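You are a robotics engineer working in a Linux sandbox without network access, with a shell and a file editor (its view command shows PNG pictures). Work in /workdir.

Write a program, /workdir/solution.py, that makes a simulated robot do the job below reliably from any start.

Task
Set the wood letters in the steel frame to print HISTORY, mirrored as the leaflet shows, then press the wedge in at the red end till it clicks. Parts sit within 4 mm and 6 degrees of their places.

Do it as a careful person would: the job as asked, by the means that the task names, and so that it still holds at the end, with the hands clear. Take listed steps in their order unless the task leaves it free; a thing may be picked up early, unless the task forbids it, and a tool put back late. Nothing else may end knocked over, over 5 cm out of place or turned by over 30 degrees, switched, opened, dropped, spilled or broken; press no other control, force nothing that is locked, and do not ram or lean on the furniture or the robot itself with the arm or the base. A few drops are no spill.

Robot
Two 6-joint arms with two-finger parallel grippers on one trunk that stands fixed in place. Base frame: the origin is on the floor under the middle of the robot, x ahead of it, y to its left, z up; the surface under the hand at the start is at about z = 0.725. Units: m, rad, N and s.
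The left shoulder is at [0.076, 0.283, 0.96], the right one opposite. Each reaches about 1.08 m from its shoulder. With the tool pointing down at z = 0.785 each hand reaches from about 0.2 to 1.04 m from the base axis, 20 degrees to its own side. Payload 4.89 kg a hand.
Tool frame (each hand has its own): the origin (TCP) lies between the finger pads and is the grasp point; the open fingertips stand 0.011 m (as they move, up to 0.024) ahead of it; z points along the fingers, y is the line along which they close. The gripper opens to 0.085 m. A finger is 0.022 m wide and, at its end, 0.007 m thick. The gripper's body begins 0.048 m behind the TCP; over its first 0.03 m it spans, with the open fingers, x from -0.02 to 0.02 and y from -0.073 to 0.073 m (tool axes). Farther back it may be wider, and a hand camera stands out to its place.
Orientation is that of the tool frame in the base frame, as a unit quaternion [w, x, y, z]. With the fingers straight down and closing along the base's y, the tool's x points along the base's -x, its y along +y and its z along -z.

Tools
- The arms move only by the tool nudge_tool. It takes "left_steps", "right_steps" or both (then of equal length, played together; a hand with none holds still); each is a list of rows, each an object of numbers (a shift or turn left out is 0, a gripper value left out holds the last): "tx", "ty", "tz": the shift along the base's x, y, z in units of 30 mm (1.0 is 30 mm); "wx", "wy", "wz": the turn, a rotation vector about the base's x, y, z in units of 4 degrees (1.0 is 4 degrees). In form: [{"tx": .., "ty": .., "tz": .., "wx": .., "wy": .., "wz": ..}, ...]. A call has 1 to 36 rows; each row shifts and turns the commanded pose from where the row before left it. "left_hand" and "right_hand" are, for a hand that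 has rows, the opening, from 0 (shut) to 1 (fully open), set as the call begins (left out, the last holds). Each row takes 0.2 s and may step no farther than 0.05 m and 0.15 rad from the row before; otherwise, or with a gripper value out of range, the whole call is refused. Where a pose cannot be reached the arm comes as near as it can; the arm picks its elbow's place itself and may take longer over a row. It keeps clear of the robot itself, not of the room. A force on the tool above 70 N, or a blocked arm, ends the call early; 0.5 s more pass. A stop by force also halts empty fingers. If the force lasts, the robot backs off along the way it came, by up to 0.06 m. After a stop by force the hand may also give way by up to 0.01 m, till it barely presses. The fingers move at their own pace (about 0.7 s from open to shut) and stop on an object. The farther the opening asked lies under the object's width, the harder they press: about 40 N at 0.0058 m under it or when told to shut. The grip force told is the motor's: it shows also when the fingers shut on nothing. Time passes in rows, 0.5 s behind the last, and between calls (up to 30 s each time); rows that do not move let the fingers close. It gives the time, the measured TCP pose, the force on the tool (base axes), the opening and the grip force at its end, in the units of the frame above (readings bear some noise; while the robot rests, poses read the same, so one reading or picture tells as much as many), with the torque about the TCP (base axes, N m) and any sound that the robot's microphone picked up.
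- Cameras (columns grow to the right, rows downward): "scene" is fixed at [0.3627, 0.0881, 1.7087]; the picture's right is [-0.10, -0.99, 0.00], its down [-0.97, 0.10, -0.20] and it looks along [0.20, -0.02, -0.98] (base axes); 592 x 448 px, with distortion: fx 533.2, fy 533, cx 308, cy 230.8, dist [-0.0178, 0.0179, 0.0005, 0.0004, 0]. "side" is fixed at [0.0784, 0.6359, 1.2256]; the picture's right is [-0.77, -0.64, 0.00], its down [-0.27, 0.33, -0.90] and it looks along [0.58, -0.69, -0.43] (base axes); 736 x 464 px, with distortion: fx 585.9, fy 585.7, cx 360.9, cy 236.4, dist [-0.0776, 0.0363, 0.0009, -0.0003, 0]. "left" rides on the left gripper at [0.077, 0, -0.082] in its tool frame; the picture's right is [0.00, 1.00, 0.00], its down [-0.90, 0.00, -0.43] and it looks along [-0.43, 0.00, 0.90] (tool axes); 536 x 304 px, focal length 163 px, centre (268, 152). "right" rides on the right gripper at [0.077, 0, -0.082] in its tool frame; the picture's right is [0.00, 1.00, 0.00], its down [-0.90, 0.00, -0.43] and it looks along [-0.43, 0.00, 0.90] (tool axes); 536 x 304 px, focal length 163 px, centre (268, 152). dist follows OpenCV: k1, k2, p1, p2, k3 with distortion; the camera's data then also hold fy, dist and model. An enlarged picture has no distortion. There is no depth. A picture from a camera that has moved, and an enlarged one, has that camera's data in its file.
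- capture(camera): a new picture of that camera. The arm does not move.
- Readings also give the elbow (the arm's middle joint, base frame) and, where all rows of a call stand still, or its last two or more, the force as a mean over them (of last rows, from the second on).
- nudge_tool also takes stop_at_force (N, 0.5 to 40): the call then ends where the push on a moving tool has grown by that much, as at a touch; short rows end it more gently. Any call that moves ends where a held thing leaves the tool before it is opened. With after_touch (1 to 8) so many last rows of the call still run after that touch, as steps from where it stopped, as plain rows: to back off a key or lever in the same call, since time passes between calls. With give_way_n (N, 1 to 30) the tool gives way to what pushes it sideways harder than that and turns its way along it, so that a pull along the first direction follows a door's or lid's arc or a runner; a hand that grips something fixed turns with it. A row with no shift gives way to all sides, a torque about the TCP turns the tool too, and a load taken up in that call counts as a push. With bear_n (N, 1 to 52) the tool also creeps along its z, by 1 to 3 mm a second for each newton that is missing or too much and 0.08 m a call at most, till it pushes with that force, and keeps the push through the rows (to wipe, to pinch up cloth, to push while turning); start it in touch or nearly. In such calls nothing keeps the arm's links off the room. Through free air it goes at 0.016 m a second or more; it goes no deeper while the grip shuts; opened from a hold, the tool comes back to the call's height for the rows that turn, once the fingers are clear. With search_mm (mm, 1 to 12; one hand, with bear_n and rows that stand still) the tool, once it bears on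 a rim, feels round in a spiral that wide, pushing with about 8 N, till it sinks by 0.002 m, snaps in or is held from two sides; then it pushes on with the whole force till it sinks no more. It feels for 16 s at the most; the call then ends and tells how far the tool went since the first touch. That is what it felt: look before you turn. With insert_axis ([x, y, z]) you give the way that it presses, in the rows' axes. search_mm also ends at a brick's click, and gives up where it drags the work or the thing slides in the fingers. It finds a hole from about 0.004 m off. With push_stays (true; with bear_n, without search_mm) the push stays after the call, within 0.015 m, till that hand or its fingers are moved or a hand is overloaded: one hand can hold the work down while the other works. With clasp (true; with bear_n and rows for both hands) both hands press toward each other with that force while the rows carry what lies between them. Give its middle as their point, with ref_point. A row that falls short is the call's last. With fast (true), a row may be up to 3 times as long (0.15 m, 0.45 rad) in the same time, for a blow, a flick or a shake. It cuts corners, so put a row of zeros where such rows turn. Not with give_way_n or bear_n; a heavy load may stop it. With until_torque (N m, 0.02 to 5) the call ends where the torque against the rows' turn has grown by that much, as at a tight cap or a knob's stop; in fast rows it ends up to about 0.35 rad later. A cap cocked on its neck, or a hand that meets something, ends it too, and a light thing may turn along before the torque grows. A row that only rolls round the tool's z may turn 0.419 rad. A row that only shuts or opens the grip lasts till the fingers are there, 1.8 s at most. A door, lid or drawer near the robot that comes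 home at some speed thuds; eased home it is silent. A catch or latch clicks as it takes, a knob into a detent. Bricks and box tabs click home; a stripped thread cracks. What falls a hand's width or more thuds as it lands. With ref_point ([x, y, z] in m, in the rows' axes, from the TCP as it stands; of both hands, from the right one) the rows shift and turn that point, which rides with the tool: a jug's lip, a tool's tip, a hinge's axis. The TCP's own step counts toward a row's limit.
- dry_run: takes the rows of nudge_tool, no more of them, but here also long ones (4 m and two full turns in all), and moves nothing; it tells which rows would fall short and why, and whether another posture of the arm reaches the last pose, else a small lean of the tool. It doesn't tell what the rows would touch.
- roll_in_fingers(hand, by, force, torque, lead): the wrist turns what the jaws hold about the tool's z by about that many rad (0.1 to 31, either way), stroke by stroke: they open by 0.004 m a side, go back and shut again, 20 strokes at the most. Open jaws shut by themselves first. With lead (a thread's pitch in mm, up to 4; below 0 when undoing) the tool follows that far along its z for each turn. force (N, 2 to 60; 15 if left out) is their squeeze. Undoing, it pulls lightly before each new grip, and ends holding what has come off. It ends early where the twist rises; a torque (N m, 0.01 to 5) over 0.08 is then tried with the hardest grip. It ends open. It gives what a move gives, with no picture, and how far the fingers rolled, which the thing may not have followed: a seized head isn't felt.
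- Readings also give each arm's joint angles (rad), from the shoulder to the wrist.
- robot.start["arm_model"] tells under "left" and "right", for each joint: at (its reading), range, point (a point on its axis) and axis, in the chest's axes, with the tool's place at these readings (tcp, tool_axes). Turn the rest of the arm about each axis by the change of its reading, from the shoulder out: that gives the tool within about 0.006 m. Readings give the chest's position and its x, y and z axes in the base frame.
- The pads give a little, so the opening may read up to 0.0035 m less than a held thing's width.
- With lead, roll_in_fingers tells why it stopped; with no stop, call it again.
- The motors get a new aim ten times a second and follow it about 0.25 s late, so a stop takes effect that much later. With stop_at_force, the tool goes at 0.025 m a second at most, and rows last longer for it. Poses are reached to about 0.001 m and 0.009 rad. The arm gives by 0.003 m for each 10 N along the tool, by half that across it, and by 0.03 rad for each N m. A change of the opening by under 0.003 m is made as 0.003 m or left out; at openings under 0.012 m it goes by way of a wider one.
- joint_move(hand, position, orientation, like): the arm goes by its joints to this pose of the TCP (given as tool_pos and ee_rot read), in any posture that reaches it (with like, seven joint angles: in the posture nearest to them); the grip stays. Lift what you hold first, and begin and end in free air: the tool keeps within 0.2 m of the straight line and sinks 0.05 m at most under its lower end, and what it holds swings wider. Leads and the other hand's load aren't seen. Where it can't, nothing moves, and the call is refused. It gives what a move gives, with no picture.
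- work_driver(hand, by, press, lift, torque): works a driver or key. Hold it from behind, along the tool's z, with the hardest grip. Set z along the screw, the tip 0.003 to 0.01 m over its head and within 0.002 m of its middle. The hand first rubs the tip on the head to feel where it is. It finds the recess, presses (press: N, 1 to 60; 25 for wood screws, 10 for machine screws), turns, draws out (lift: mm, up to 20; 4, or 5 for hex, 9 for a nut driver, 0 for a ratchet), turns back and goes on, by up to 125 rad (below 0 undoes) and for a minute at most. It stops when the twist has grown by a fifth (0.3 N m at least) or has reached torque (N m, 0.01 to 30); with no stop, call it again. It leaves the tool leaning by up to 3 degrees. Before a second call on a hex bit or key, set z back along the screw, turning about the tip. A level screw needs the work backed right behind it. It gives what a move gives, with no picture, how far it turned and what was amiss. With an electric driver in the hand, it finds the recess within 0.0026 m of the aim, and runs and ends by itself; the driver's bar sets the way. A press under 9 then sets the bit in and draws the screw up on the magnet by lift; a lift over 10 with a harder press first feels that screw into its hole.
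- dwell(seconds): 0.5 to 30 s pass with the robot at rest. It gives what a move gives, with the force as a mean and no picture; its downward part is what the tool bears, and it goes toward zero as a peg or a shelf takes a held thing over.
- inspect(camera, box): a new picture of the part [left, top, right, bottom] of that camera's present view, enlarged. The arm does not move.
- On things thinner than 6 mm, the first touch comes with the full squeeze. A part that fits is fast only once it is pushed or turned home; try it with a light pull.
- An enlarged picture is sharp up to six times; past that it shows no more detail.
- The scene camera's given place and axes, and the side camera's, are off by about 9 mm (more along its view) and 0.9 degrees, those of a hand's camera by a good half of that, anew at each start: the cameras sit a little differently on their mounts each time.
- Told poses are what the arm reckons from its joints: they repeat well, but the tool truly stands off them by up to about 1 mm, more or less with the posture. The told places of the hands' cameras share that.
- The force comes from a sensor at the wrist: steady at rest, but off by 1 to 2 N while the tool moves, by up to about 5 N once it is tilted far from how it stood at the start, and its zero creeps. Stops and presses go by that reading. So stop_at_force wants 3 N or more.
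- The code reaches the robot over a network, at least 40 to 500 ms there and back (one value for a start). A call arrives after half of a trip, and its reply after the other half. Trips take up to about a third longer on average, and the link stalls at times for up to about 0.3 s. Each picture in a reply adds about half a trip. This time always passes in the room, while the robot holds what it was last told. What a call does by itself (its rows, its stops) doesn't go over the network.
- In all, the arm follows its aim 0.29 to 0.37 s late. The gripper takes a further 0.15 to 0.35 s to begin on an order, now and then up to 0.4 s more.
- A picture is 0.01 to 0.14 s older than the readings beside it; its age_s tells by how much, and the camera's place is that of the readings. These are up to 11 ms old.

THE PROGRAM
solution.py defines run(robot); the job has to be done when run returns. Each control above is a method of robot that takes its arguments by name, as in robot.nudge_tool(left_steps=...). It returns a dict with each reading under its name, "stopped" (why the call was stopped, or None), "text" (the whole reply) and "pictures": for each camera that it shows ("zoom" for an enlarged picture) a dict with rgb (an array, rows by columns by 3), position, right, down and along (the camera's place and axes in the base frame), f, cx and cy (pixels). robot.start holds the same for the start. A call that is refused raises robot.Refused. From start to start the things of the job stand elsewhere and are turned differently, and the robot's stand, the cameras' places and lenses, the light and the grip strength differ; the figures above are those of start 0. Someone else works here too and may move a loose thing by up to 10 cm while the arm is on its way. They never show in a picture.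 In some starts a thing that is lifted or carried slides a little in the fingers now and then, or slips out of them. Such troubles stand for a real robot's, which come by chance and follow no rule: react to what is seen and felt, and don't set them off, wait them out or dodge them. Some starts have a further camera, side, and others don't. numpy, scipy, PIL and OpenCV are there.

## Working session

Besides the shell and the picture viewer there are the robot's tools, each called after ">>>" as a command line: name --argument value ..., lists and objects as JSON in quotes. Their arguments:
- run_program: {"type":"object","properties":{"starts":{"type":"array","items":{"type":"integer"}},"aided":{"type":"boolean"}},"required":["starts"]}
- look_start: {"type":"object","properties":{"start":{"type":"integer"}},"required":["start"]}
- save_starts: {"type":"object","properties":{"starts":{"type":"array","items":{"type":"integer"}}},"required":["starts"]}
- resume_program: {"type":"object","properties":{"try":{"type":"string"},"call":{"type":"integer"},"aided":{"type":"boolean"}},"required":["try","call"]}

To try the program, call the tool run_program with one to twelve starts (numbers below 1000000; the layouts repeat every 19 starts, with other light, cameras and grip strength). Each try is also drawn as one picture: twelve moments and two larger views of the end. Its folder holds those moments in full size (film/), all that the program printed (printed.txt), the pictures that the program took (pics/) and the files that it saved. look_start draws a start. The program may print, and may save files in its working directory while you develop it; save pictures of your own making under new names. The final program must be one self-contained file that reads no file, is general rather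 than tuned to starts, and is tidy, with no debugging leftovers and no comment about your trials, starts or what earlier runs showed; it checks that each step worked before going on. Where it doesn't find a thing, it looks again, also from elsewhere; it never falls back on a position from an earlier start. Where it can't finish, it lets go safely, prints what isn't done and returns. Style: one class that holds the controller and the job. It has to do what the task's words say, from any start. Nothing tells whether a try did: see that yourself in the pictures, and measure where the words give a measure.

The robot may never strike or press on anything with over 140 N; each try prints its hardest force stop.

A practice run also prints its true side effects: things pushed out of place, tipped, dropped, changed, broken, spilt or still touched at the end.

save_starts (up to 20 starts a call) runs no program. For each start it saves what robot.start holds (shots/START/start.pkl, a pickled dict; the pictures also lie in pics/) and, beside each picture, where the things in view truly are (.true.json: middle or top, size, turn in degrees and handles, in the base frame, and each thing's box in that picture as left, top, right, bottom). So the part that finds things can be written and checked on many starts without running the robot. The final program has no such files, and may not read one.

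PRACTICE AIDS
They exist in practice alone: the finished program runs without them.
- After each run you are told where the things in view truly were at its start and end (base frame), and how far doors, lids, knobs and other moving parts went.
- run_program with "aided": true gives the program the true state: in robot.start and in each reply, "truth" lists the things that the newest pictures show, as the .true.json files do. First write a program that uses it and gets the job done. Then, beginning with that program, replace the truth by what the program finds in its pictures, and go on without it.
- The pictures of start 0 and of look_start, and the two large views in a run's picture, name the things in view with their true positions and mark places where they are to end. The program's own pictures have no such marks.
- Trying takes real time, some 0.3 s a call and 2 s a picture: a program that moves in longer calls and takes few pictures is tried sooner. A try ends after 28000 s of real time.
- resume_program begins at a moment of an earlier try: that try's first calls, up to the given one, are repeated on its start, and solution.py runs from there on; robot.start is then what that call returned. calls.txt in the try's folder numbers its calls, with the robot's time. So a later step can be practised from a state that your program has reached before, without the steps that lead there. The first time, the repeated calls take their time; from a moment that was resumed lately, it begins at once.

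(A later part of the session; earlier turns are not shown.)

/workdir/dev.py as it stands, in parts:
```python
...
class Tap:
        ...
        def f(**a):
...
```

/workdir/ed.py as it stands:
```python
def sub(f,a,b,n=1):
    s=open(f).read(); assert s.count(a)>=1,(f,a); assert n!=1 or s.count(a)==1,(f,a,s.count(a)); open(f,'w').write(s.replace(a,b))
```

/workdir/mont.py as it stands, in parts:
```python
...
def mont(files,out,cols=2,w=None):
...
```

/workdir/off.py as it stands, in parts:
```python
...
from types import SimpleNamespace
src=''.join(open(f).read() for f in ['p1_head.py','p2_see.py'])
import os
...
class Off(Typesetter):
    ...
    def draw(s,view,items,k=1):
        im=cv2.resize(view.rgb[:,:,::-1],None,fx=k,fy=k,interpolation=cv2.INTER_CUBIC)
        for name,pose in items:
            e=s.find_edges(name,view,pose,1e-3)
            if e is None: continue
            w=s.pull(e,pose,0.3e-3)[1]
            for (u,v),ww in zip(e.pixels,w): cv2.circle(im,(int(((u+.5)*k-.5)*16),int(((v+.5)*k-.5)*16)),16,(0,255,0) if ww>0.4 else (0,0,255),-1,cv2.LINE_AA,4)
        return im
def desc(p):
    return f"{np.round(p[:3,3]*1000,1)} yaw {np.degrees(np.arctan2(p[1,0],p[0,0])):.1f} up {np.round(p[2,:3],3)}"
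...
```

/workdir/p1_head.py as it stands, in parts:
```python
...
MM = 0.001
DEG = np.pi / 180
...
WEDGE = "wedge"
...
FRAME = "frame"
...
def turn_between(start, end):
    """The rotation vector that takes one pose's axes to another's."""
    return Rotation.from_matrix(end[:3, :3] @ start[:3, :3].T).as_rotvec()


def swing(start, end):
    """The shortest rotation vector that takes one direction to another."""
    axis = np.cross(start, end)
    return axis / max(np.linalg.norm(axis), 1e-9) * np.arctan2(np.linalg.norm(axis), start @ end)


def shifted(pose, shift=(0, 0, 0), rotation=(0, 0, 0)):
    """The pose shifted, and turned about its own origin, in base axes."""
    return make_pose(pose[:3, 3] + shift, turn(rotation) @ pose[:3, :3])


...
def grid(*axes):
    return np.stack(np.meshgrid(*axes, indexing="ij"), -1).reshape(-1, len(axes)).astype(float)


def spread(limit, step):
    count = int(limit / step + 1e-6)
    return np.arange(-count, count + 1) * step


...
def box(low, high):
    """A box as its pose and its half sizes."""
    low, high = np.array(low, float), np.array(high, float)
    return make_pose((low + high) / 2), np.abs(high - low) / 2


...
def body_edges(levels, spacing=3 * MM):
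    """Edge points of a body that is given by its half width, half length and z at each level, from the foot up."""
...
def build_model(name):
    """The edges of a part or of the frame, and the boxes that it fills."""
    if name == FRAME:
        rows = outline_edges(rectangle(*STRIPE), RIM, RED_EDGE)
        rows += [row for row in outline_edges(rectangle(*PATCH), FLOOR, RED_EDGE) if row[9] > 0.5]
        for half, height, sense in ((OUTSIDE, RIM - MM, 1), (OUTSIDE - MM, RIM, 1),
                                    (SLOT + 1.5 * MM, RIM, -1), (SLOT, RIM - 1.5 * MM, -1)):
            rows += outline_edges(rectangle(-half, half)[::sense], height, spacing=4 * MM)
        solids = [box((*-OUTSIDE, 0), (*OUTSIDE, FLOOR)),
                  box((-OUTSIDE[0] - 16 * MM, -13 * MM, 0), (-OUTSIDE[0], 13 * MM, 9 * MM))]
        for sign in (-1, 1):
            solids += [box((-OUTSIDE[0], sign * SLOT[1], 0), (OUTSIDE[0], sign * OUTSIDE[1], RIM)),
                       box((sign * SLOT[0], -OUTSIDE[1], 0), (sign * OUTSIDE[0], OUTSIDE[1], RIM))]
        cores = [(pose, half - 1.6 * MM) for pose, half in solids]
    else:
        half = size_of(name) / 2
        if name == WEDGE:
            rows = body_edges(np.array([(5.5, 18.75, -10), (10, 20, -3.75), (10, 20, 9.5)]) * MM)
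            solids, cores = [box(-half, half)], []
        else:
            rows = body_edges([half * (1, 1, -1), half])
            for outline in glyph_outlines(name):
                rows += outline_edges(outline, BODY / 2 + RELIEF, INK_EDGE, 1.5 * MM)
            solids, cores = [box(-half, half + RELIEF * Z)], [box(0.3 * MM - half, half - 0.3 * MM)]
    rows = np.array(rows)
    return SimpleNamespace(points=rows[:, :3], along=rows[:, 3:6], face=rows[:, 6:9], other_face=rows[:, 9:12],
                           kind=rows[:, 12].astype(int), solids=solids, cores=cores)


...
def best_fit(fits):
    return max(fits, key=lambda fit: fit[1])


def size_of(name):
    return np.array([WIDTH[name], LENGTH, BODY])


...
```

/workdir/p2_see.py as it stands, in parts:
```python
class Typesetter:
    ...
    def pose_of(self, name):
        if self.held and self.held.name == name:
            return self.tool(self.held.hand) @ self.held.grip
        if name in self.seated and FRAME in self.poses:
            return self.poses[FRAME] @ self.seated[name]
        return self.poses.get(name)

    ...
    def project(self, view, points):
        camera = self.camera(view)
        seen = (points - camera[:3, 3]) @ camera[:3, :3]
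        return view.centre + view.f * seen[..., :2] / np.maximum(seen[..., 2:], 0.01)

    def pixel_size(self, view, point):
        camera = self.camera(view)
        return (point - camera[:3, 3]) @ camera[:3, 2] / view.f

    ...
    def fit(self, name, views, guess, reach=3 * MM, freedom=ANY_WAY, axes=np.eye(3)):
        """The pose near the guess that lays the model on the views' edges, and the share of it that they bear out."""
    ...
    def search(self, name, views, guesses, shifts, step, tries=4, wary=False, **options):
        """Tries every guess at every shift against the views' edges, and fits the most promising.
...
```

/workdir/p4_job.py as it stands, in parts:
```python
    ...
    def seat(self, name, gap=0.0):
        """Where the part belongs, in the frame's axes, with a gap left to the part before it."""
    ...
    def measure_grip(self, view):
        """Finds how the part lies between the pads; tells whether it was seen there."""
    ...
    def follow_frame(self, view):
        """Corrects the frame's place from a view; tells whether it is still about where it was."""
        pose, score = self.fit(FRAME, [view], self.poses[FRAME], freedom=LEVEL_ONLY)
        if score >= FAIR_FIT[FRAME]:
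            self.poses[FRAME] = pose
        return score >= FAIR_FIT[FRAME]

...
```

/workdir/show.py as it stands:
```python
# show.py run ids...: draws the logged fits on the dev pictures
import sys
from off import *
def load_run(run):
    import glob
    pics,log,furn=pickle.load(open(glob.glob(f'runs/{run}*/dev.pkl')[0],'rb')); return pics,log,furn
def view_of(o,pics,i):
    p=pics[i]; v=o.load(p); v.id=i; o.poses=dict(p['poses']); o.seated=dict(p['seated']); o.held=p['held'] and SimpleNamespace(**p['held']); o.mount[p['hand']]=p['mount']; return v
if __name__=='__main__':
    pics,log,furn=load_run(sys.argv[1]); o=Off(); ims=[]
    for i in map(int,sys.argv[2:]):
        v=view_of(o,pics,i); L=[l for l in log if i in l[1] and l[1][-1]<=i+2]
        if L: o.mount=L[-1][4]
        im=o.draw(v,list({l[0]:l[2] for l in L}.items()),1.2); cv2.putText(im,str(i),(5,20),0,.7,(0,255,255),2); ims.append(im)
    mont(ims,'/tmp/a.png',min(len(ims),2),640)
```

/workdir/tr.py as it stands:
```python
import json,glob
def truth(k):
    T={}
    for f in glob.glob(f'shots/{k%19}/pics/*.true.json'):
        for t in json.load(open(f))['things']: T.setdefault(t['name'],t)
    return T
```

View /tmp/a.png

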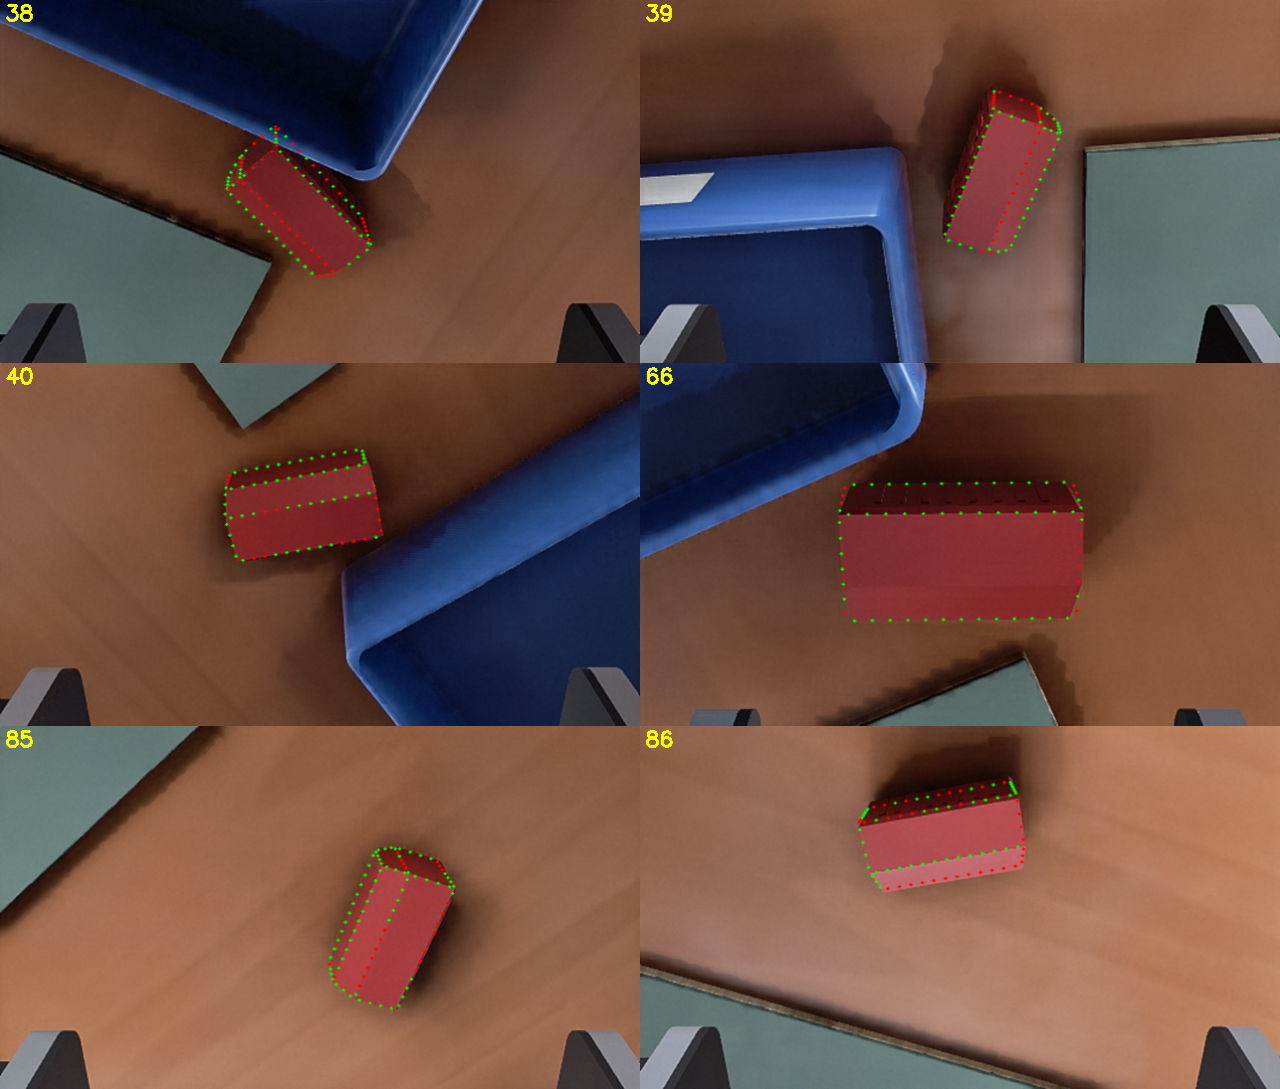

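```bash
cd /workdir && for s in 21 26; do grep -v implaus runs/012_start$s/log.txt | grep -v -E 'seat [A-Z] True|search\(0.0s\) [A-Z]|fit frame' | sed -n '/PICK wedge/,$p' | cut -c1-150 | grep -v "left_hand': 1.0"; echo; done; grep -v implaus runs/012_start36/log.txt | grep ' I v' | cut -c1-150
```

```text
PICK wedge right merit 4.2 opening 54 width 40 
  #155 t=325 l x13 {} -> [399.5, 480.2, 951.0] F[0.0, 0.4, 0.3] w85.2 
  #156 t=327 r x8 {'right_hand': 0.635} -> [538.4, -238.8, 814.7] F[-0.2, -0.2, -0.5] w53.6 
    fit wedge v[49] 0.84 [ 539.8 -241.   741.3] yaw -34.5 up [0.02  0.001 1.   ]
    fit wedge v[22, 23, 24, 49] 0.78 [ 539.9 -241.2  740.7] yaw -34.6 up [ 0.006 -0.005  1.   ]
  #158 t=331 r x12 {'stop_at_force': 8} -> [538.1, -238.5, 763.9] F[0.3, -0.2, -0.1] w53.6 
  #159 t=334 r x1 {'right_hand': 0.0} -> [538.0, -238.6, 764.1] F[0.0, -0.3, 0.5] w40.0 
  #160 t=336 r x4 {} -> [537.2, -239.6, 814.9] F[0.7, -0.5, -0.7] w40.0 
  #161 t=338 r x7 {} -> [518.2, 3.7, 814.4] F[0.5, -0.5, -0.4] w40.0 
    search(0.0s) wedge v[50] 0.65 [517.    3.2 795.3] yaw 19.2 up [-0.045 -0.018  0.999]
    grip change [ 4.3  0.3 -4.9] [-0.   2.6  0. ]
  #163 t=340 r x3 {} -> [468.4, -16.0, 796.7] F[0.7, -0.5, -0.4] w40.0 
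  #164 t=343 r x8 {'stop_at_force': 14} -> [467.7, -16.0, 768.5] F[-4.0, -2.5, 6.1] w40.0 
  #165 t=345 r x1 {'right_hand': 0.553} -> [467.5, -16.2, 768.5] F[0.6, -0.8, 0.3] w46.8 
  #166 t=347 r x4 {} -> [466.5, -15.8, 814.3] F[0.6, -0.7, -0.9] w46.8 
    search(0.0s) wedge v[51] 0.65 [468.1 -16.5 748.6] yaw 21.4 up [ 0.137 -0.068  0.988]
    seat wedge True [-1.5 -0.2  2.8] [-3.2 -7.9  1.6]
  #168 t=351 r x13 {} -> [399.9, -480.7, 949.2] F[0.3, -0.4, -0.3] w46.8 
  #169 t=354 l x13 {'left_hand': 0.0} -> [466.7, -16.5, 815.5] F[0.0, 0.7, 0.0] w0.0 
  #171 t=359 l x14 {'stop_at_force': 4} -> [468.5, -14.5, 780.9] F[0.4, 0.8, 0.8] w0.0 stopped in row 14 (left hand): the force on the tool changed by
  #172 t=361 l x8 {'bear_n': 12} -> [468.7, -14.5, 779.3] F[-1.6, 2.4, 10.6] w0.0 
  #173 t=364 l x8 {'bear_n': 22} -> [468.8, -14.6, 779.2] F[-1.7, 2.2, 22.0] w0.0 
  #174 t=367 l x8 {'bear_n': 34} -> [468.9, -14.9, 779.0] F[-3.8, 4.1, 34.1] w0.0 
  #175 t=369 l x8 {'bear_n': 46} -> [469.2, -15.5, 778.8] F[-6.3, 6.2, 46.2] w0.0 
  #176 t=372 l x8 {'bear_n': 52} -> [469.5, -15.9, 778.7] F[-7.8, 6.9, 51.2] w0.0 
  #177 t=375 l x13 {} -> [468.0, -14.7, 787.3] F[0.1, 0.4, 0.1] w0.0 
  #178 t=377 l x2 {} -> [469.4, -14.5, 815.0] F[0.0, 0.6, 0.1] w0.0 
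Trying again: the wedge did not click.
  #179 t=380 l x13 {} -> [400.4, 479.4, 949.7] F[0.3, 0.7, 0.2] w0.0 
  #180 t=386 r x21 {'right_hand': 1.0} -> [469.2, -14.0, 825.3] F[-0.2, -0.3, 0.2] w85.2 
  #182 t=390 r x15 {'right_hand': 1.0} -> [469.3, -14.0, 825.3] F[0.7, -0.6, -0.3] w85.2 
  #184 t=395 r x15 {'right_hand': 1.0} -> [469.2, -14.2, 825.1] F[0.4, -0.8, -0.4] w85.2 
    search(0.8s) wedge v[53, 54, 55] 0.78 [471.4 -16.3 745.1] yaw 19.8 up [ 0.012 -0.01   1.   ]
    search(1.7s) wedge v[53, 54, 55] 0.49 [470.2 -17.1 747. ] yaw 24.1 up [ 0.979  0.016 -0.202]
  #186 t=402 r x14 {} -> [400.2, -480.0, 949.8] F[0.8, -0.5, -0.3] w85.2 
  #193 t=414 l x1 {'left_hand': 0.0} -> [469.4, -15.0, 815.7] F[0.5, -0.2, 0.1] w0.0 
  #195 t=418 l x14 {'stop_at_force': 4} -> [470.2, -15.3, 779.3] F[1.0, 0.1, 1.7] w0.0 stopped in row 14 (left hand): the force on the tool changed by
  #196 t=421 l x8 {'bear_n': 12} -> [470.3, -15.4, 779.1] F[-1.1, 2.0, 10.6] w0.0 
  #197 t=423 l x8 {'bear_n': 22} -> [470.5, -15.6, 778.9] F[-4.0, 3.6, 22.7] w0.0 
  #198 t=426 l x8 {'bear_n': 34} -> [470.7, -15.8, 778.8] F[-6.5, 5.6, 32.4] w0.0 
     TEXT heard: snap
  #199 t=429 l x13 {} -> [470.6, -15.3, 795.9] F[-0.2, 0.8, 0.3] w0.0 
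  #200 t=431 l x2 {} -> [470.2, -15.0, 815.0] F[0.3, 0.5, 0.1] w0.0 
    search(0.0s) wedge v[62] 0.72 [468.6 -14.6 749.3] yaw 19.0 up [-0.02   0.031  0.999]
    seat wedge True [-1.7  2.   3.6] [ 2.4  1.2 -0.5]
HISTORY is set and the wedge has clicked home.
  #207 t=441 l x13 {} -> [399.3, 479.1, 950.8] F[-0.6, 0.6, -0.2] w85.2 
SUM cpu 34

PICK wedge right merit 4.2 opening 54 width 40 
  #170 t=314 l x12 {} -> [399.7, 479.2, 950.8] F[0.3, -0.8, -0.4] w85.3 
  #171 t=317 r x8 {'right_hand': 0.635} -> [539.0, -254.5, 815.1] F[0.4, 0.0, 0.6] w53.6 
    fit wedge v[50] 0.85 [ 535.3 -255.2  740.6] yaw 161.5 up [-0.01   0.002  1.   ]
    fit wedge v[21, 22, 23, 50] 0.79 [ 535.4 -255.2  740.2] yaw 161.5 up [-0.001  0.004  1.   ]
  #173 t=320 r x12 {'stop_at_force': 8} -> [538.4, -255.4, 764.1] F[0.7, 0.0, 0.5] w53.6 
  #174 t=322 r x1 {'right_hand': 0.0} -> [538.4, -255.4, 764.2] F[0.3, 0.0, 0.1] w40.0 
  #175 t=324 r x4 {} -> [538.0, -256.0, 814.7] F[-0.3, -0.1, -0.6] w40.0 
  #176 t=326 r x9 {} -> [588.4, 80.4, 814.7] F[0.2, -0.6, -0.3] w40.0 
    search(0.1s) wedge v[51] 0.69 [586.5  77.6 791.3] yaw -138.5 up [0.109 0.003 0.994]
    grip change [ 0.4 -0.8 -0.6] [-0.   6.3  0. ]
  #178 t=328 r x1 {} -> [583.6, 76.3, 802.0] F[-0.3, -0.3, -0.5] w40.0 
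  #179 t=330 r x8 {'stop_at_force': 14} -> [583.7, 76.1, 770.6] F[1.8, -1.6, 0.2] w40.0 
  #180 t=332 r x1 {'right_hand': 0.553} -> [583.6, 76.1, 770.5] F[0.4, 0.0, 0.0] w46.8 
  #181 t=333 r x3 {} -> [580.3, 72.8, 814.6] F[0.3, -0.5, -0.7] w46.8 
    search(0.0s) wedge v[52] 0.67 [582.4  74.4 748.7] yaw -138.7 up [0.043 0.001 0.999]
    seat wedge True [0.3 0.1 3.2] [ 0.1 -2.5 -0.3]
  #183 t=337 r x15 {} -> [399.3, -480.5, 949.6] F[0.0, -0.1, -0.1] w46.8 
  #184 t=340 l x12 {'left_hand': 0.0} -> [583.6, 74.4, 815.0] F[0.4, 0.1, 0.1] w0.0 
  #186 t=344 l x14 {'stop_at_force': 4} -> [584.9, 75.4, 780.6] F[-0.3, -0.3, 1.6] w0.0 stopped in row 14 (left hand): the force on the tool changed b
  #187 t=346 l x8 {'bear_n': 12} -> [585.2, 75.2, 780.4] F[-2.3, 1.0, 12.0] w0.0 
  #188 t=348 l x8 {'bear_n': 22} -> [585.1, 75.2, 780.1] F[-2.5, 1.1, 23.3] w0.0 
  #189 t=351 l x8 {'bear_n': 34} -> [584.6, 75.1, 779.5] F[-7.0, 2.9, 34.0] w0.0 
     TEXT heard: snap
  #190 t=354 l x13 {} -> [584.7, 75.2, 795.4] F[-0.1, 0.2, -0.6] w0.0 
  #191 t=355 l x1 {} -> [583.4, 76.1, 815.0] F[0.1, -0.3, -0.7] w0.0 
    search(0.0s) wedge v[56] 0.72 [583.7  76.9 748.1] yaw -138.6 up [-0.031 -0.028  0.999]
    seat wedge True [-2.3 -1.6  2.6] [-1.6  1.8  0.1]
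HISTORY is set and the wedge has clicked home.
  #198 t=363 l x12 {} -> [399.3, 479.6, 950.0] F[-0.3, -0.1, -0.1] w85.3 
SUM cpu 31

    search(0.3s) I v[20] 0.30 [563.5 -97.4 734.7] yaw -178.2 up [ 0.348 -0.024  0.937]
    search(0.3s) I v[21] 0.26 [ 607.9 -271.1  743.8] yaw 91.2 up [ 0.012 -0.044  0.999]
    search(5.8s) I v[2] 0.56 [691.1 359.7 740.9] yaw -164.1 up [-0.311 -0.043 -0.949]
    search(6.0s) I v[3] 0.45 [ 650.  -315.1  735.9] yaw -157.8 up [ 0.992 -0.115 -0.043]
    search(1.8s) I v[25, 26, 27] 0.15 [706.6 384.9 737.9] yaw 114.8 up [-0.062  0.217  0.974]
    search(2.7s) I v[25, 26, 27] 0.35 [663.5 365.  731.7] yaw 174.5 up [ 0.974 -0.077 -0.212]
    search(5.9s) I v[25, 26, 27] 0.16 [658.5 363.  731.6] yaw 22.0 up [ 0.067 -0.329  0.942]
    search(10.7s) I v[25, 26, 27] 0.34 [663.2 366.  732.7] yaw -167.5 up [ 0.964 -0.013 -0.266]
    search(6.1s) I v[25, 26, 27] 0.25 [663.6 365.4 733.1] yaw 18.1 up [ 0.786 -0.045  0.616]
    search(10.6s) I v[25, 26, 27] 0.32 [665.8 352.7 736.2] yaw 126.3 up [ 0.842 -0.492 -0.22 ]
    search(5.2s) I v[2] 0.49 [723.1 358.1 738. ] yaw 29.0 up [0.993 0.115 0.008]
    search(5.4s) I v[3] 0.45 [ 650.  -315.1  735.9] yaw -157.8 up [ 0.992 -0.115 -0.043]
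    search(1.3s) I v[28, 29, 30] 0.15 [696.8 366.7 738. ] yaw -165.1 up [-0.026  0.03   0.999]
    search(1.8s) I v[28, 29, 30] 0.23 [698.  366.7 736.9] yaw -111.0 up [ 0.993  0.099 -0.071]
    search(3.9s) I v[28, 29, 30] 0.18 [716.2 360.2 768.7] yaw 105.0 up [-0.316 -0.008  0.949]
    search(6.7s) I v[28, 29, 30] 0.31 [698.4 367.2 739.3] yaw -165.9 up [ 0.743 -0.022 -0.669]
    search(3.8s) I v[28, 29, 30] 0.20 [700.6 381.8 734.2] yaw -74.4 up [ 0.699 -0.003  0.715]
    search(7.6s) I v[28, 29, 30] 0.25 [697.5 366.6 734.4] yaw -163.9 up [-0.445 -0.026 -0.895]
    search(0.2s) I v[33] 0.28 [520.7 -15.7 742.8] yaw 1.3 up [ 0.453 -0.098  0.886]
    search(0.2s) I v[34] 0.28 [508.7 -69.6 755.4] yaw 2.8 up [-0.061  0.055  0.997]
    search(5.2s) I v[31] 0.67 [ 458.8 -151.4  739.6] yaw 36.0 up [ 0.991 -0.066  0.12 ]
    search(5.3s) I v[32] 0.72 [ 463.7 -152.7  741.5] yaw -38.7 up [1.    0.019 0.017]
    search(1.7s) I v[35, 36, 37] 0.26 [ 460.7 -152.9  733.9] yaw 12.3 up [ 0.151 -0.006  0.988]
    search(2.6s) I v[35, 36, 37] 0.59 [ 460.5 -152.8  733.3] yaw -171.6 up [ 0.999 -0.003 -0.044]
    search(5.7s) I v[35, 36, 37] 0.26 [ 460.7 -152.9  733.9] yaw 12.3 up [ 0.151 -0.006  0.988]
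    search(10.2s) I v[35, 36, 37] 0.59 [ 460.5 -152.8  733.3] yaw -171.6 up [ 0.999 -0.003 -0.044]
    search(5.5s) I v[35, 36, 37] 0.29 [ 460.4 -152.8  735.1] yaw 11.3 up [0.831 0.008 0.556]
    search(10.0s) I v[35, 36, 37] 0.59 [ 460.5 -152.8  733.3] yaw -171.6 up [ 0.999 -0.003 -0.044]
    search(4.9s) I v[31] 0.42 [685.5 361.  734.1] yaw -162.7 up [ 0.083  0.055 -0.995]
    search(5.4s) I v[32] 0.40 [ 639.4 -327.9  742.1] yaw -88.0 up [ 0.152 -0.031 -0.988]
    search(1.7s) I v[38, 39, 40] 0.17 [693.1 385.3 732.6] yaw 105.4 up [-0.039  0.008  0.999]
    search(2.5s) I v[38, 39, 40] 0.35 [663.3 364.6 733.2] yaw 165.4 up [ 0.963 -0.13  -0.238]
    search(5.9s) I v[38, 39, 40] 0.15 [661.8 364.1 731.6] yaw -159.3 up [-0.005  0.331  0.944]
    search(11.0s) I v[38, 39, 40] 0.35 [666.2 352.5 734.8] yaw -114.1 up [ 0.926  0.283 -0.252]
    search(6.2s) I v[38, 39, 40] 0.22 [663.2 366.2 732.9] yaw -160.8 up [-0.765  0.073  0.639]
    search(11.5s) I v[38, 39, 40] 0.32 [669.7 375.7 731.4] yaw 117.3 up [ 0.984  0.036 -0.176]
    search(0.2s) I v[48] 0.17 [711.4 339.5 749.3] yaw 106.8 up [ 0.268 -0.066  0.961]
    search(0.2s) I v[49] 0.18 [ 564.1 -128.2  742.6] yaw 89.3 up [-0.164 -0.077  0.983]
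    search(5.4s) I v[41] 0.49 [699.4 351.7 748.7] yaw 35.7 up [-0.029  0.997 -0.07 ]
    search(6.0s) I v[42] 0.55 [ 653.3 -320.7  748.6] yaw 0.3 up [0.029 0.99  0.135]
    search(1.2s) I v[59, 60, 61] 0.18 [ 651.3 -333.8  749.6] yaw 89.1 up [ 0.022 -0.101  0.995]
    search(1.8s) I v[59, 60, 61] 0.34 [ 645.3 -322.1  762.5] yaw -125.6 up [ 0.998 -0.041 -0.056]
    search(3.8s) I v[59, 60, 61] 0.18 [ 650.9 -329.2  755.6] yaw 91.0 up [-0.233 -0.022  0.972]
    search(7.3s) I v[59, 60, 61] 0.39 [ 648.7 -329.2  755.8] yaw 91.1 up [-0.229  0.003 -0.973]
    search(4.0s) I v[59, 60, 61] 0.25 [ 649.9 -327.7  757.1] yaw -86.5 up [-0.764  0.049  0.644]
    search(7.2s) I v[59, 60, 61] 0.29 [ 649.5 -323.9  776. ] yaw -6.3 up [ 0.623  0.762 -0.174]
    search(5.4s) I v[41] 0.49 [699.4 351.7 748.7] yaw 35.7 up [-0.029  0.997 -0.07 ]
    search(6.1s) I v[42] 0.24 [ 545.9 -137.9  747.7] yaw 90.9 up [0.123 0.987 0.102]
    search(1.6s) I v[62, 63, 64] 0.15 [706.9 384.9 738. ] yaw -65.5 up [ 0.04  -0.209  0.977]
    search(2.4s) I v[62, 63, 64] 0.33 [666.3 351.7 731.6] yaw -113.6 up [ 0.997  0.059 -0.045]
    search(5.5s) I v[62, 63, 64] 0.16 [663.3 366.4 734.2] yaw -160.9 up [-0.559  0.047  0.828]
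    search(10.1s) I v[62, 63, 64] 0.38 [665.9 351.7 731.2] yaw -37.3 up [0.996 0.067 0.051]
    search(5.8s) I v[62, 63, 64] 0.24 [669.9 375.4 733.2] yaw 103.6 up [-0.799 -0.015  0.601]
    search(11.1s) I v[62, 63, 64] 0.33 [666.3 351.7 731.6] yaw -113.6 up [ 0.997  0.059 -0.045]
    search(0.2s) I v[73] 0.26 [560.3 -97.8 739.6] yaw -178.2 up [ 0.371 -0.022  0.928]
    search(0.3s) I v[74] 0.18 [713.4 340.1 749.1] yaw 106.6 up [ 0.282 -0.055  0.958]
    search(5.2s) I v[65] 0.57 [694.7 366.6 738.6] yaw -159.1 up [-0.061  0.201 -0.978]
    search(5.7s) I v[66] 0.71 [ 461.5 -156.2  739.7] yaw 9.5 up [0.997 0.003 0.081]
    search(1.8s) I v[78, 79, 80] 0.25 [ 460.5 -152.7  733.7] yaw -168.2 up [-0.131 -0.019  0.991]
    search(2.7s) I v[78, 79, 80] 0.57 [ 460.5 -152.8  733.3] yaw -174.9 up [ 0.999 -0.005 -0.044]
    search(6.2s) I v[78, 79, 80] 0.29 [ 460.3 -152.7  734.7] yaw -178.0 up [-0.831 -0.09   0.549]
    search(11.4s) I v[78, 79, 80] 0.57 [ 460.5 -152.8  733.3] yaw -174.7 up [ 0.999 -0.005 -0.044]
    search(6.1s) I v[78, 79, 80] 0.28 [ 460.1 -152.8  734.3] yaw 5.8 up [0.836 0.055 0.546]
    search(10.7s) I v[78, 79, 80] 0.56 [ 460.5 -152.8  733.2] yaw -178.5 up [ 0.999 -0.008 -0.044]
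    search(5.0s) I v[65] 0.57 [694.7 366.6 738.6] yaw -159.1 up [-0.061  0.201 -0.978]
    search(5.6s) I v[66] 0.46 [ 660.2 -317.9  734.3] yaw 5.8 up [0.982 0.184 0.041]
    search(1.7s) I v[81, 82, 83] 0.19 [710.5 389.9 733.3] yaw 105.2 up [-0.045 -0.002  0.999]
    search(2.6s) I v[81, 82, 83] 0.34 [662.9 365.4 732.8] yaw -178.6 up [ 0.994 -0.03  -0.106]
    search(6.0s) I v[81, 82, 83] 0.16 [670.  377.6 732.4] yaw 104.3 up [-0.134 -0.233  0.963]
    search(10.9s) I v[81, 82, 83] 0.33 [678.4 345.4 731.9] yaw -75.0 up [ 0.978 -0.001 -0.209]
    search(5.9s) I v[81, 82, 83] 0.21 [663.  366.4 732.8] yaw -160.9 up [-0.762  0.053  0.646]
    search(11.2s) I v[81, 82, 83] 0.33 [669.7 375.4 731.3] yaw 88.4 up [ 0.981 -0.055 -0.186]
```

```bash
cd /workdir
python - <<'E'
from show import *
pics,log,furn=load_run('012_start37'); o=Off(); ims=[]
def crop(i,name,r=130):
    v=view_of(o,pics,i); L=[l for l in log if i in l[1] and l[0]==name]; 
    u=o.project(v,L[-1][2][:3,3]); k=o.pixel_size(v,L[-1][2][:3,3]); r=int(0.03/k)
    im=cv2.getRectSubPix(np.ascontiguousarray(v.rgb[:,:,::-1]),(2*r,int(1.5*r)),tuple(u)); im=cv2.resize(im,(420,315),interpolation=cv2.INTER_CUBIC)
    im=(255*(im/255.)**0.7).astype(np.uint8); cv2.putText(im,str(i),(5,20),0,.7,(0,255,255),2); return im
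print(pics[98]['rgb'].shape)
mont([crop(i,'wedge') for i in (66,84,91,92,93,94,98,99,100,78,79,80)],'/tmp/a.png',3,420)
E
```

```text
(304, 536, 3)
```

View /tmp/a.png

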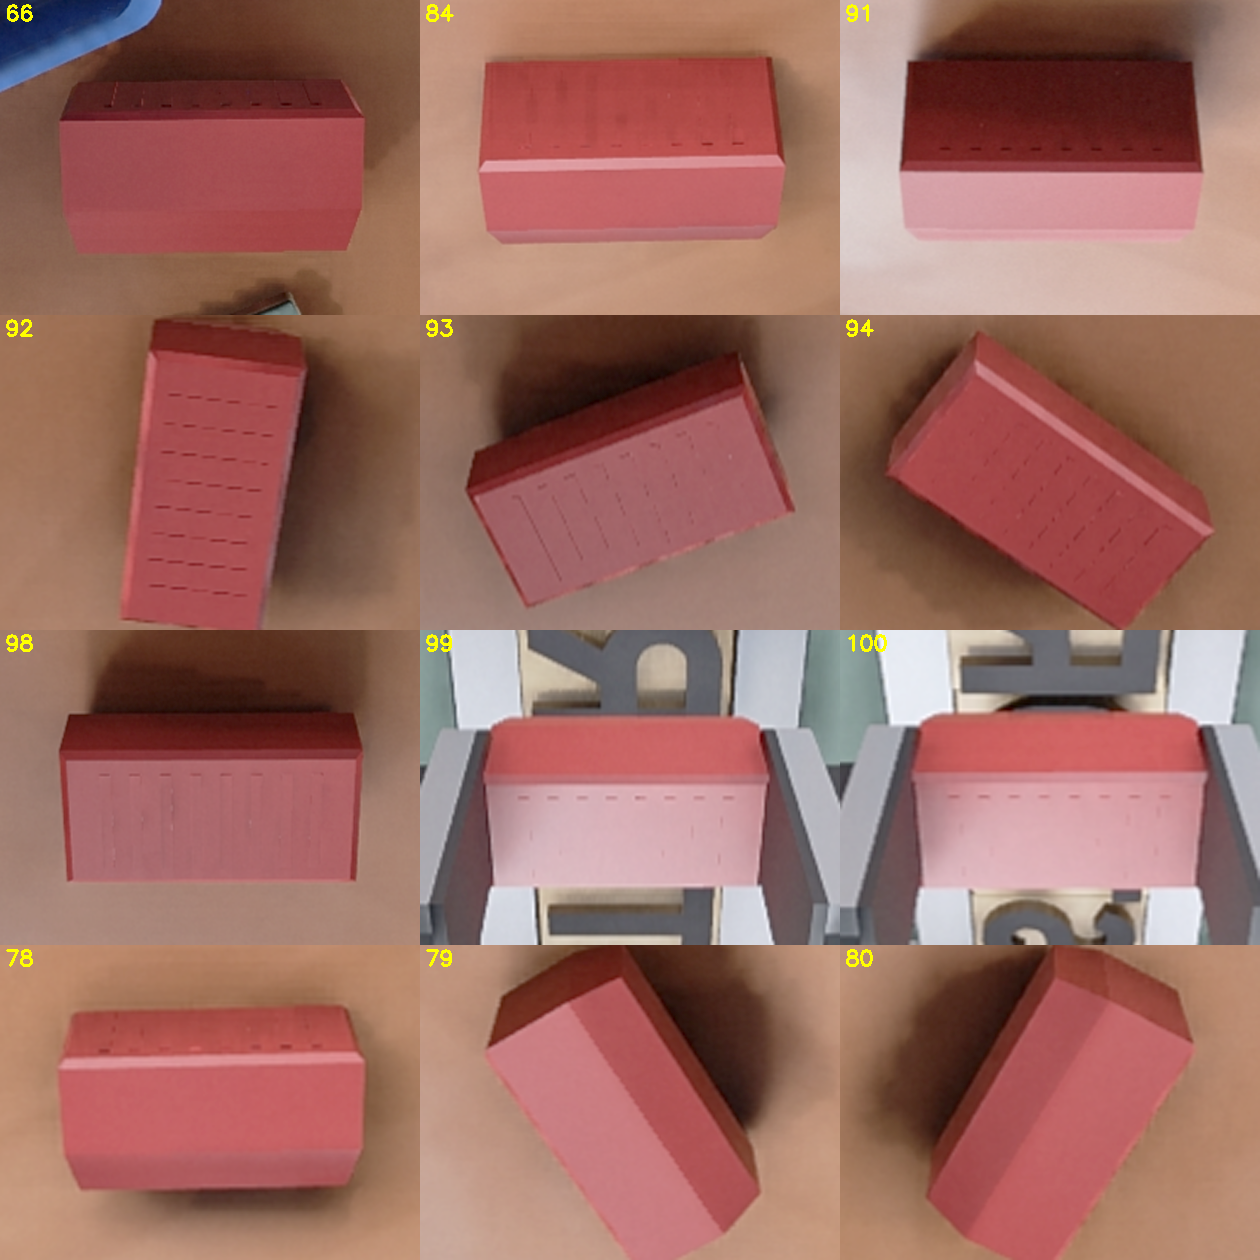

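```bash
cd /workdir && cat > w1.py <<'E'
from show import *
import sys
def wedge_model(levels):
    rows=np.array(body_edges(np.array(levels)*MM)); half=size_of(WEDGE)/2
    return SimpleNamespace(points=rows[:, :3], along=rows[:, 3:6], face=rows[:, 6:9], other_face=rows[:, 9:12],kind=rows[:, 12].astype(int), solids=[box(-half,half)], cores=[])
G=[('012_start37',(38,39,40,66)),('012_start37',(78,79,80,84)),('012_start37',(85,86,87,91)),('012_start37',(92,93,94,98)),('012_start21',(22,23,24,49)),('012_start26',(21,22,23,50)),('011',(20,21,22,77)),('012_start36',(22,23,24))]
cache={}
def group(run,ids):
    if run not in cache: cache[run]=load_run(run)
    pics,log,furn=cache[run]; o=Off(); o.furniture=furn
    V=[view_of(o,pics,i) for i in ids]; o.held=None
    view_of(o,pics,ids[0]); o.mount={h:m.copy() for h,m in log[-1][4].items()}; o.poses.pop(WEDGE,None)
    L=[l for l in log if l[1]==list(ids[:3]) and l[0]==WEDGE]
    return o,V,L[0][2]
def lv(p): return [(p[0],p[1],-10),(p[2],p[3],p[4]),(p[2],p[3],p[5]),(p[2]-p[6],p[3]-p[6],p[7])]
if __name__=='__main__':
    D=[group(*g) for g in G]
    p=np.array([5.5,18.75,10,20,-3.75,9,1,10.])
    P=[]
    for o,V,p0 in D:
        o.models[WEDGE]=wedge_model(lv(p)); c=p0[:3,3]; ax=p0[:3,1]
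        # all four rolls about the long axis
        base=shifted(p0,rotation=swing(p0[:3,2],Z))
        R=[o.fit(WEDGE,V,shifted(base,rotation=k*np.pi/2*base[:3,1]),reach=4*MM) for k in range(4)]
        R=[o.fit(WEDGE,V,r[0]) for r in R]
        print([f"{r[1]:.2f}" for r in R],desc(best_fit(R)[0])); P.append(best_fit(R)[0])
    def total(p):
        s=[]
        for (o,V,_),q in zip(D,P):
            o.models[WEDGE]=wedge_model(lv(p)); s.append(o.fit(WEDGE,V,q,reach=2*MM)[1])
        return np.mean(s),s
    best=total(p)[0]
    for step in (0.6,0.3,0.15):
        for k in range(len(p)):
            for sg in (1,-1):
                while True:
                    q=p.copy(); q[k]+=sg*step
                    if q[6]<0.1 or q[7]-q[5]<0.1: break
                    t=total(q)[0]
                    if t>best+1e-3: p,best=q,t
                    else: break
        print(step,np.round(p,2),round(best,3),np.round(total(p)[1],2),flush=True)
E
time python w1.py
```

```text
['0.47', '0.54', '0.34', '0.45'] [ 477.  -305.   734.6] yaw 66.3 up [-0.995  0.    -0.104]
['0.37', '0.36', '0.32', '0.61'] [420.8 -61.8 734.4] yaw 144.8 up [1.    0.001 0.009]
['0.39', '0.36', '0.35', '0.53'] [ 401.1 -160.5  734.8] yaw -143.6 up [ 0.998  0.008 -0.069]
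['0.71', '0.47', '0.53', '0.49'] [ 403.2 -239.1  735. ] yaw 30.0 up [0.009 0.004 1.   ]
['0.66', '0.41', '0.49', '0.44'] [ 539.9 -241.2  741.3] yaw -34.5 up [ 0.003 -0.002  1.   ]
['0.67', '0.48', '0.52', '0.46'] [ 535.4 -255.2  740.7] yaw 161.5 up [ 0.003 -0.002  1.   ]
['0.63', '0.46', '0.33', '0.45'] [ 544.7 -177.9  740.7] yaw -35.5 up [0.001 0.005 1.   ]
['0.66', '0.46', '0.45', '0.49'] [ 532.8 -213.4  741.3] yaw 94.2 up [ 0.007 -0.008  1.   ]
0.6 [ 7.9  18.75 10.   20.   -3.75  9.    0.4  10.  ] 0.653 [0.6  0.61 0.55 0.73 0.68 0.68 0.7  0.67]
0.3 [ 7.9  18.75 10.   20.3  -3.75  9.    0.7  10.3 ] 0.689 [0.64 0.63 0.56 0.74 0.74 0.74 0.73 0.73]
0.15 [ 7.9  18.75 10.15 20.15 -3.45  9.3   0.85 10.45] 0.718 [0.68 0.67 0.6  0.78 0.76 0.76 0.77 0.74]
real	0m23.632s
user	0m23.316s
sys	0m0.376s
```

```bash
cd /workdir && cat > w2.py <<'E'
from w1 import *
p=eval(sys.argv[1]); ims=[]
for g in G[:4]:
    o,V,p0=group(*g); o.models[WEDGE]=wedge_model(lv(p))
    base=shifted(p0,rotation=swing(p0[:3,2],Z))
    R=[o.fit(WEDGE,V,shifted(base,rotation=k*np.pi/2*base[:3,1]),reach=4*MM) for k in range(4)]
    R=[o.fit(WEDGE,V,r[0]) for r in R]; q=best_fit(R)[0]
    print([f"{r[1]:.2f}" for r in R],desc(q))
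    for v in V:
        v.rgb=(255*(v.rgb/255.)**0.7).astype(np.uint8)
        im=o.draw(v,[(WEDGE,q)],3); u=(o.project(v,q[:3,3])+.5)*3; r=int(3*0.028/o.pixel_size(v,q[:3,3]))
        ims.append(cv2.resize(cv2.getRectSubPix(im,(2*r,2*r),tuple(u)),(330,330),interpolation=cv2.INTER_AREA))
mont(ims,'/tmp/a.png',4,330)
E
python w2.py "[7.9,18.75,10.15,20.15,-3.45,9.3,0.85,10.45]"
```

```text
['0.51', '0.68', '0.38', '0.45'] [ 476.7 -305.5  733.8] yaw 79.5 up [-1.    -0.001 -0.005]
['0.43', '0.35', '0.41', '0.67'] [420.3 -61.5 734. ] yaw 92.6 up [1.    0.002 0.001]
['0.44', '0.41', '0.39', '0.60'] [ 400.8 -160.6  734.3] yaw -134.5 up [ 1.     0.004 -0.013]
['0.78', '0.47', '0.54', '0.48'] [ 403.2 -239.2  734.7] yaw 29.8 up [-0.002  0.     1.   ]
```

View /tmp/a.png

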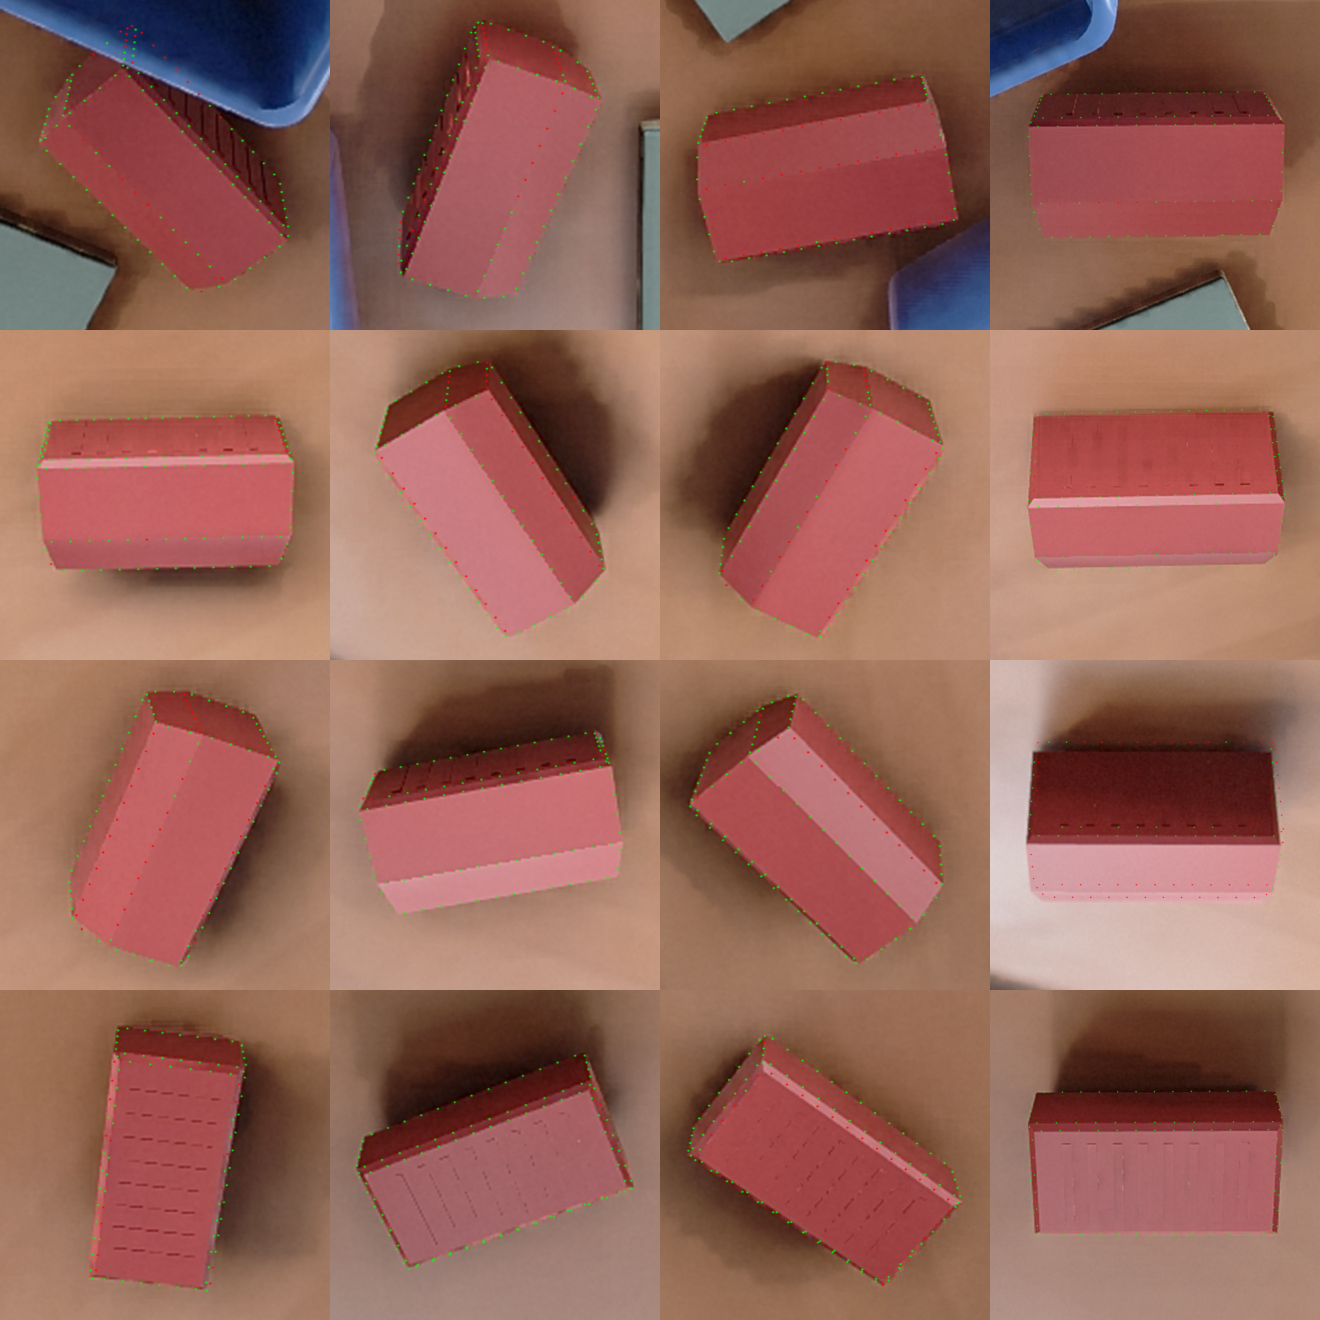

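```bash
cd /workdir && cat > w3.py <<'E'
from w1 import *
D=[group(*g) for g in G]
D[2]=(D[2][0],D[2][1][:3],D[2][2])
p=np.array([7.9,18.75,10.15,20.15,-3.45,9.3,0.85,10.45]); P=[]
for o,V,p0 in D:
    o.models[WEDGE]=wedge_model(lv(p)); base=shifted(p0,rotation=swing(p0[:3,2],Z))
    R=[o.fit(WEDGE,V,shifted(base,rotation=k*np.pi/2*base[:3,1]),reach=4*MM) for k in range(4)]
    P.append(best_fit([o.fit(WEDGE,V,r[0]) for r in R])[0])
def total(p):
    s=[]
    for (o,V,_),q in zip(D,P):
        o.models[WEDGE]=wedge_model(lv(p)); s.append(o.fit(WEDGE,V,q,reach=2*MM)[1])
    return np.mean(s),s
best=total(p)[0]
for step in (0.2,0.1,0.1):
    for k in [*np.eye(8),np.array([0,0,0,0,1,1,0,1.]),np.array([0,0,0,0,0,1,0,1.]),np.array([0,0,0,0,0,-1,1,0.])]:
        for sg in (1,-1):
            while True:
                q=p+sg*step*k; t=total(q)[0]
                if t>best+5e-4: p,best=q,t
                else: break
    print(step,np.round(p,2),round(best,3),np.round(total(p)[1],2),flush=True)
E
python w3.py
```

```text
0.2 [ 7.3  18.75 10.15 20.15 -3.05  9.5   0.85 10.65] 0.745 [0.7  0.75 0.73 0.77 0.75 0.76 0.76 0.74]
0.1 [ 7.2  18.65 10.15 20.25 -3.05  9.5   0.85 10.75] 0.749 [0.7  0.74 0.72 0.77 0.77 0.76 0.77 0.76]
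0.1 [ 7.   18.65 10.15 20.25 -2.95  9.6   0.85 10.85] 0.752 [0.7  0.75 0.73 0.77 0.77 0.76 0.77 0.76]
```

```bash
cd /workdir && python - <<'E'
from ed import sub
sub('p1_head.py','''            rows = body_edges(np.array([(5.5, 18.75, -10), (10, 20, -3.75), (10, 20, 9.5)]) * MM)
''','''            levels = (7, 18.6, -10.3), (10.1, 20.2, -3.3), (10.1, 20.2, 9.2), (9.3, 19.4, 10.3)
            rows = body_edges(np.array(levels) * MM)
''')
E
cat > w4.py <<'E'
from show import *
for run,held,slot in (('012_start37',(99,100),(101,133)),('012_start21',(50,),(51,62)),('012_start26',(51,),(52,56)),('011',(78,),(79,85))):
    pics,log,furn=load_run(run); o=Off(); o.furniture=furn
    g0=pics[held[0]]['held']['grip']
    for i in held:
        v=view_of(o,pics,i); o.held.grip=g0; r=o.measure_grip(v); g=o.held.grip
        print(run,i,'held',r,np.round((g[:3,3]-g0[:3,3])*1000,1),np.round(turn_between(g0,g)/DEG,1), round(o.fit(WEDGE,[v],o.pose_of(WEDGE))[1],2))
    for i in slot:
        v=view_of(o,pics,i); o.follow_frame(v); f=o.poses[FRAME]
        q,s=o.search(WEDGE,[v],[f@o.seat(WEDGE)],grid(spread(6*MM,1.5*MM),[0],(0,3*MM))@f[:3,:3].T,2*MM)
        print(run,i,'slot',round(s,2),desc(np.linalg.inv(f)@q))
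E
python w4.py
```

```text
012_start37 99 held True [ 0.5 -1.7 -1.6] [-0.   1.8  0. ] 0.67
012_start37 100 held True [-0.4 -0.9  0.2] [-0.   1.2  0. ] 0.57
012_start37 101 slot 0.76 [-96.5   0.1  16.4] yaw 0.5 up [-0.029  0.018  0.999]
012_start37 133 slot 0.71 [-96.9   2.   18.1] yaw 0.2 up [0.011 0.038 0.999]
012_start21 50 held True [ 0.8 -1.4 -1.4] [-0.   1.3  0. ] 0.63
012_start21 51 slot 0.7 [-99.3   0.8  20.3] yaw 2.6 up [0.13  0.086 0.988]
012_start21 62 slot 0.58 [-96.6   1.9  17.4] yaw -0.5 up [-0.017  0.058  0.998]
012_start26 51 held True [-0.4 -0.1  0.5] [-0.   1.5  0. ] 0.69
012_start26 52 slot 0.41 [-1.019e+02  1.000e-01  1.580e+01] yaw 1.4 up [ 0.001 -0.033  0.999]
012_start26 56 slot 0.71 [-97.1  -1.2  16. ] yaw -0.1 up [-0.009 -0.041  0.999]
011 78 held True [-0.3  0.6 -0. ] [ 0.   1.1 -0. ] 0.68
011 79 slot 0.75 [-98.9  -0.2  18.1] yaw 0.5 up [-0.045  0.012  0.999]
011 85 slot 0.69 [-96.6  -2.   17.7] yaw 0.1 up [ 0.027 -0.053  0.998]
```

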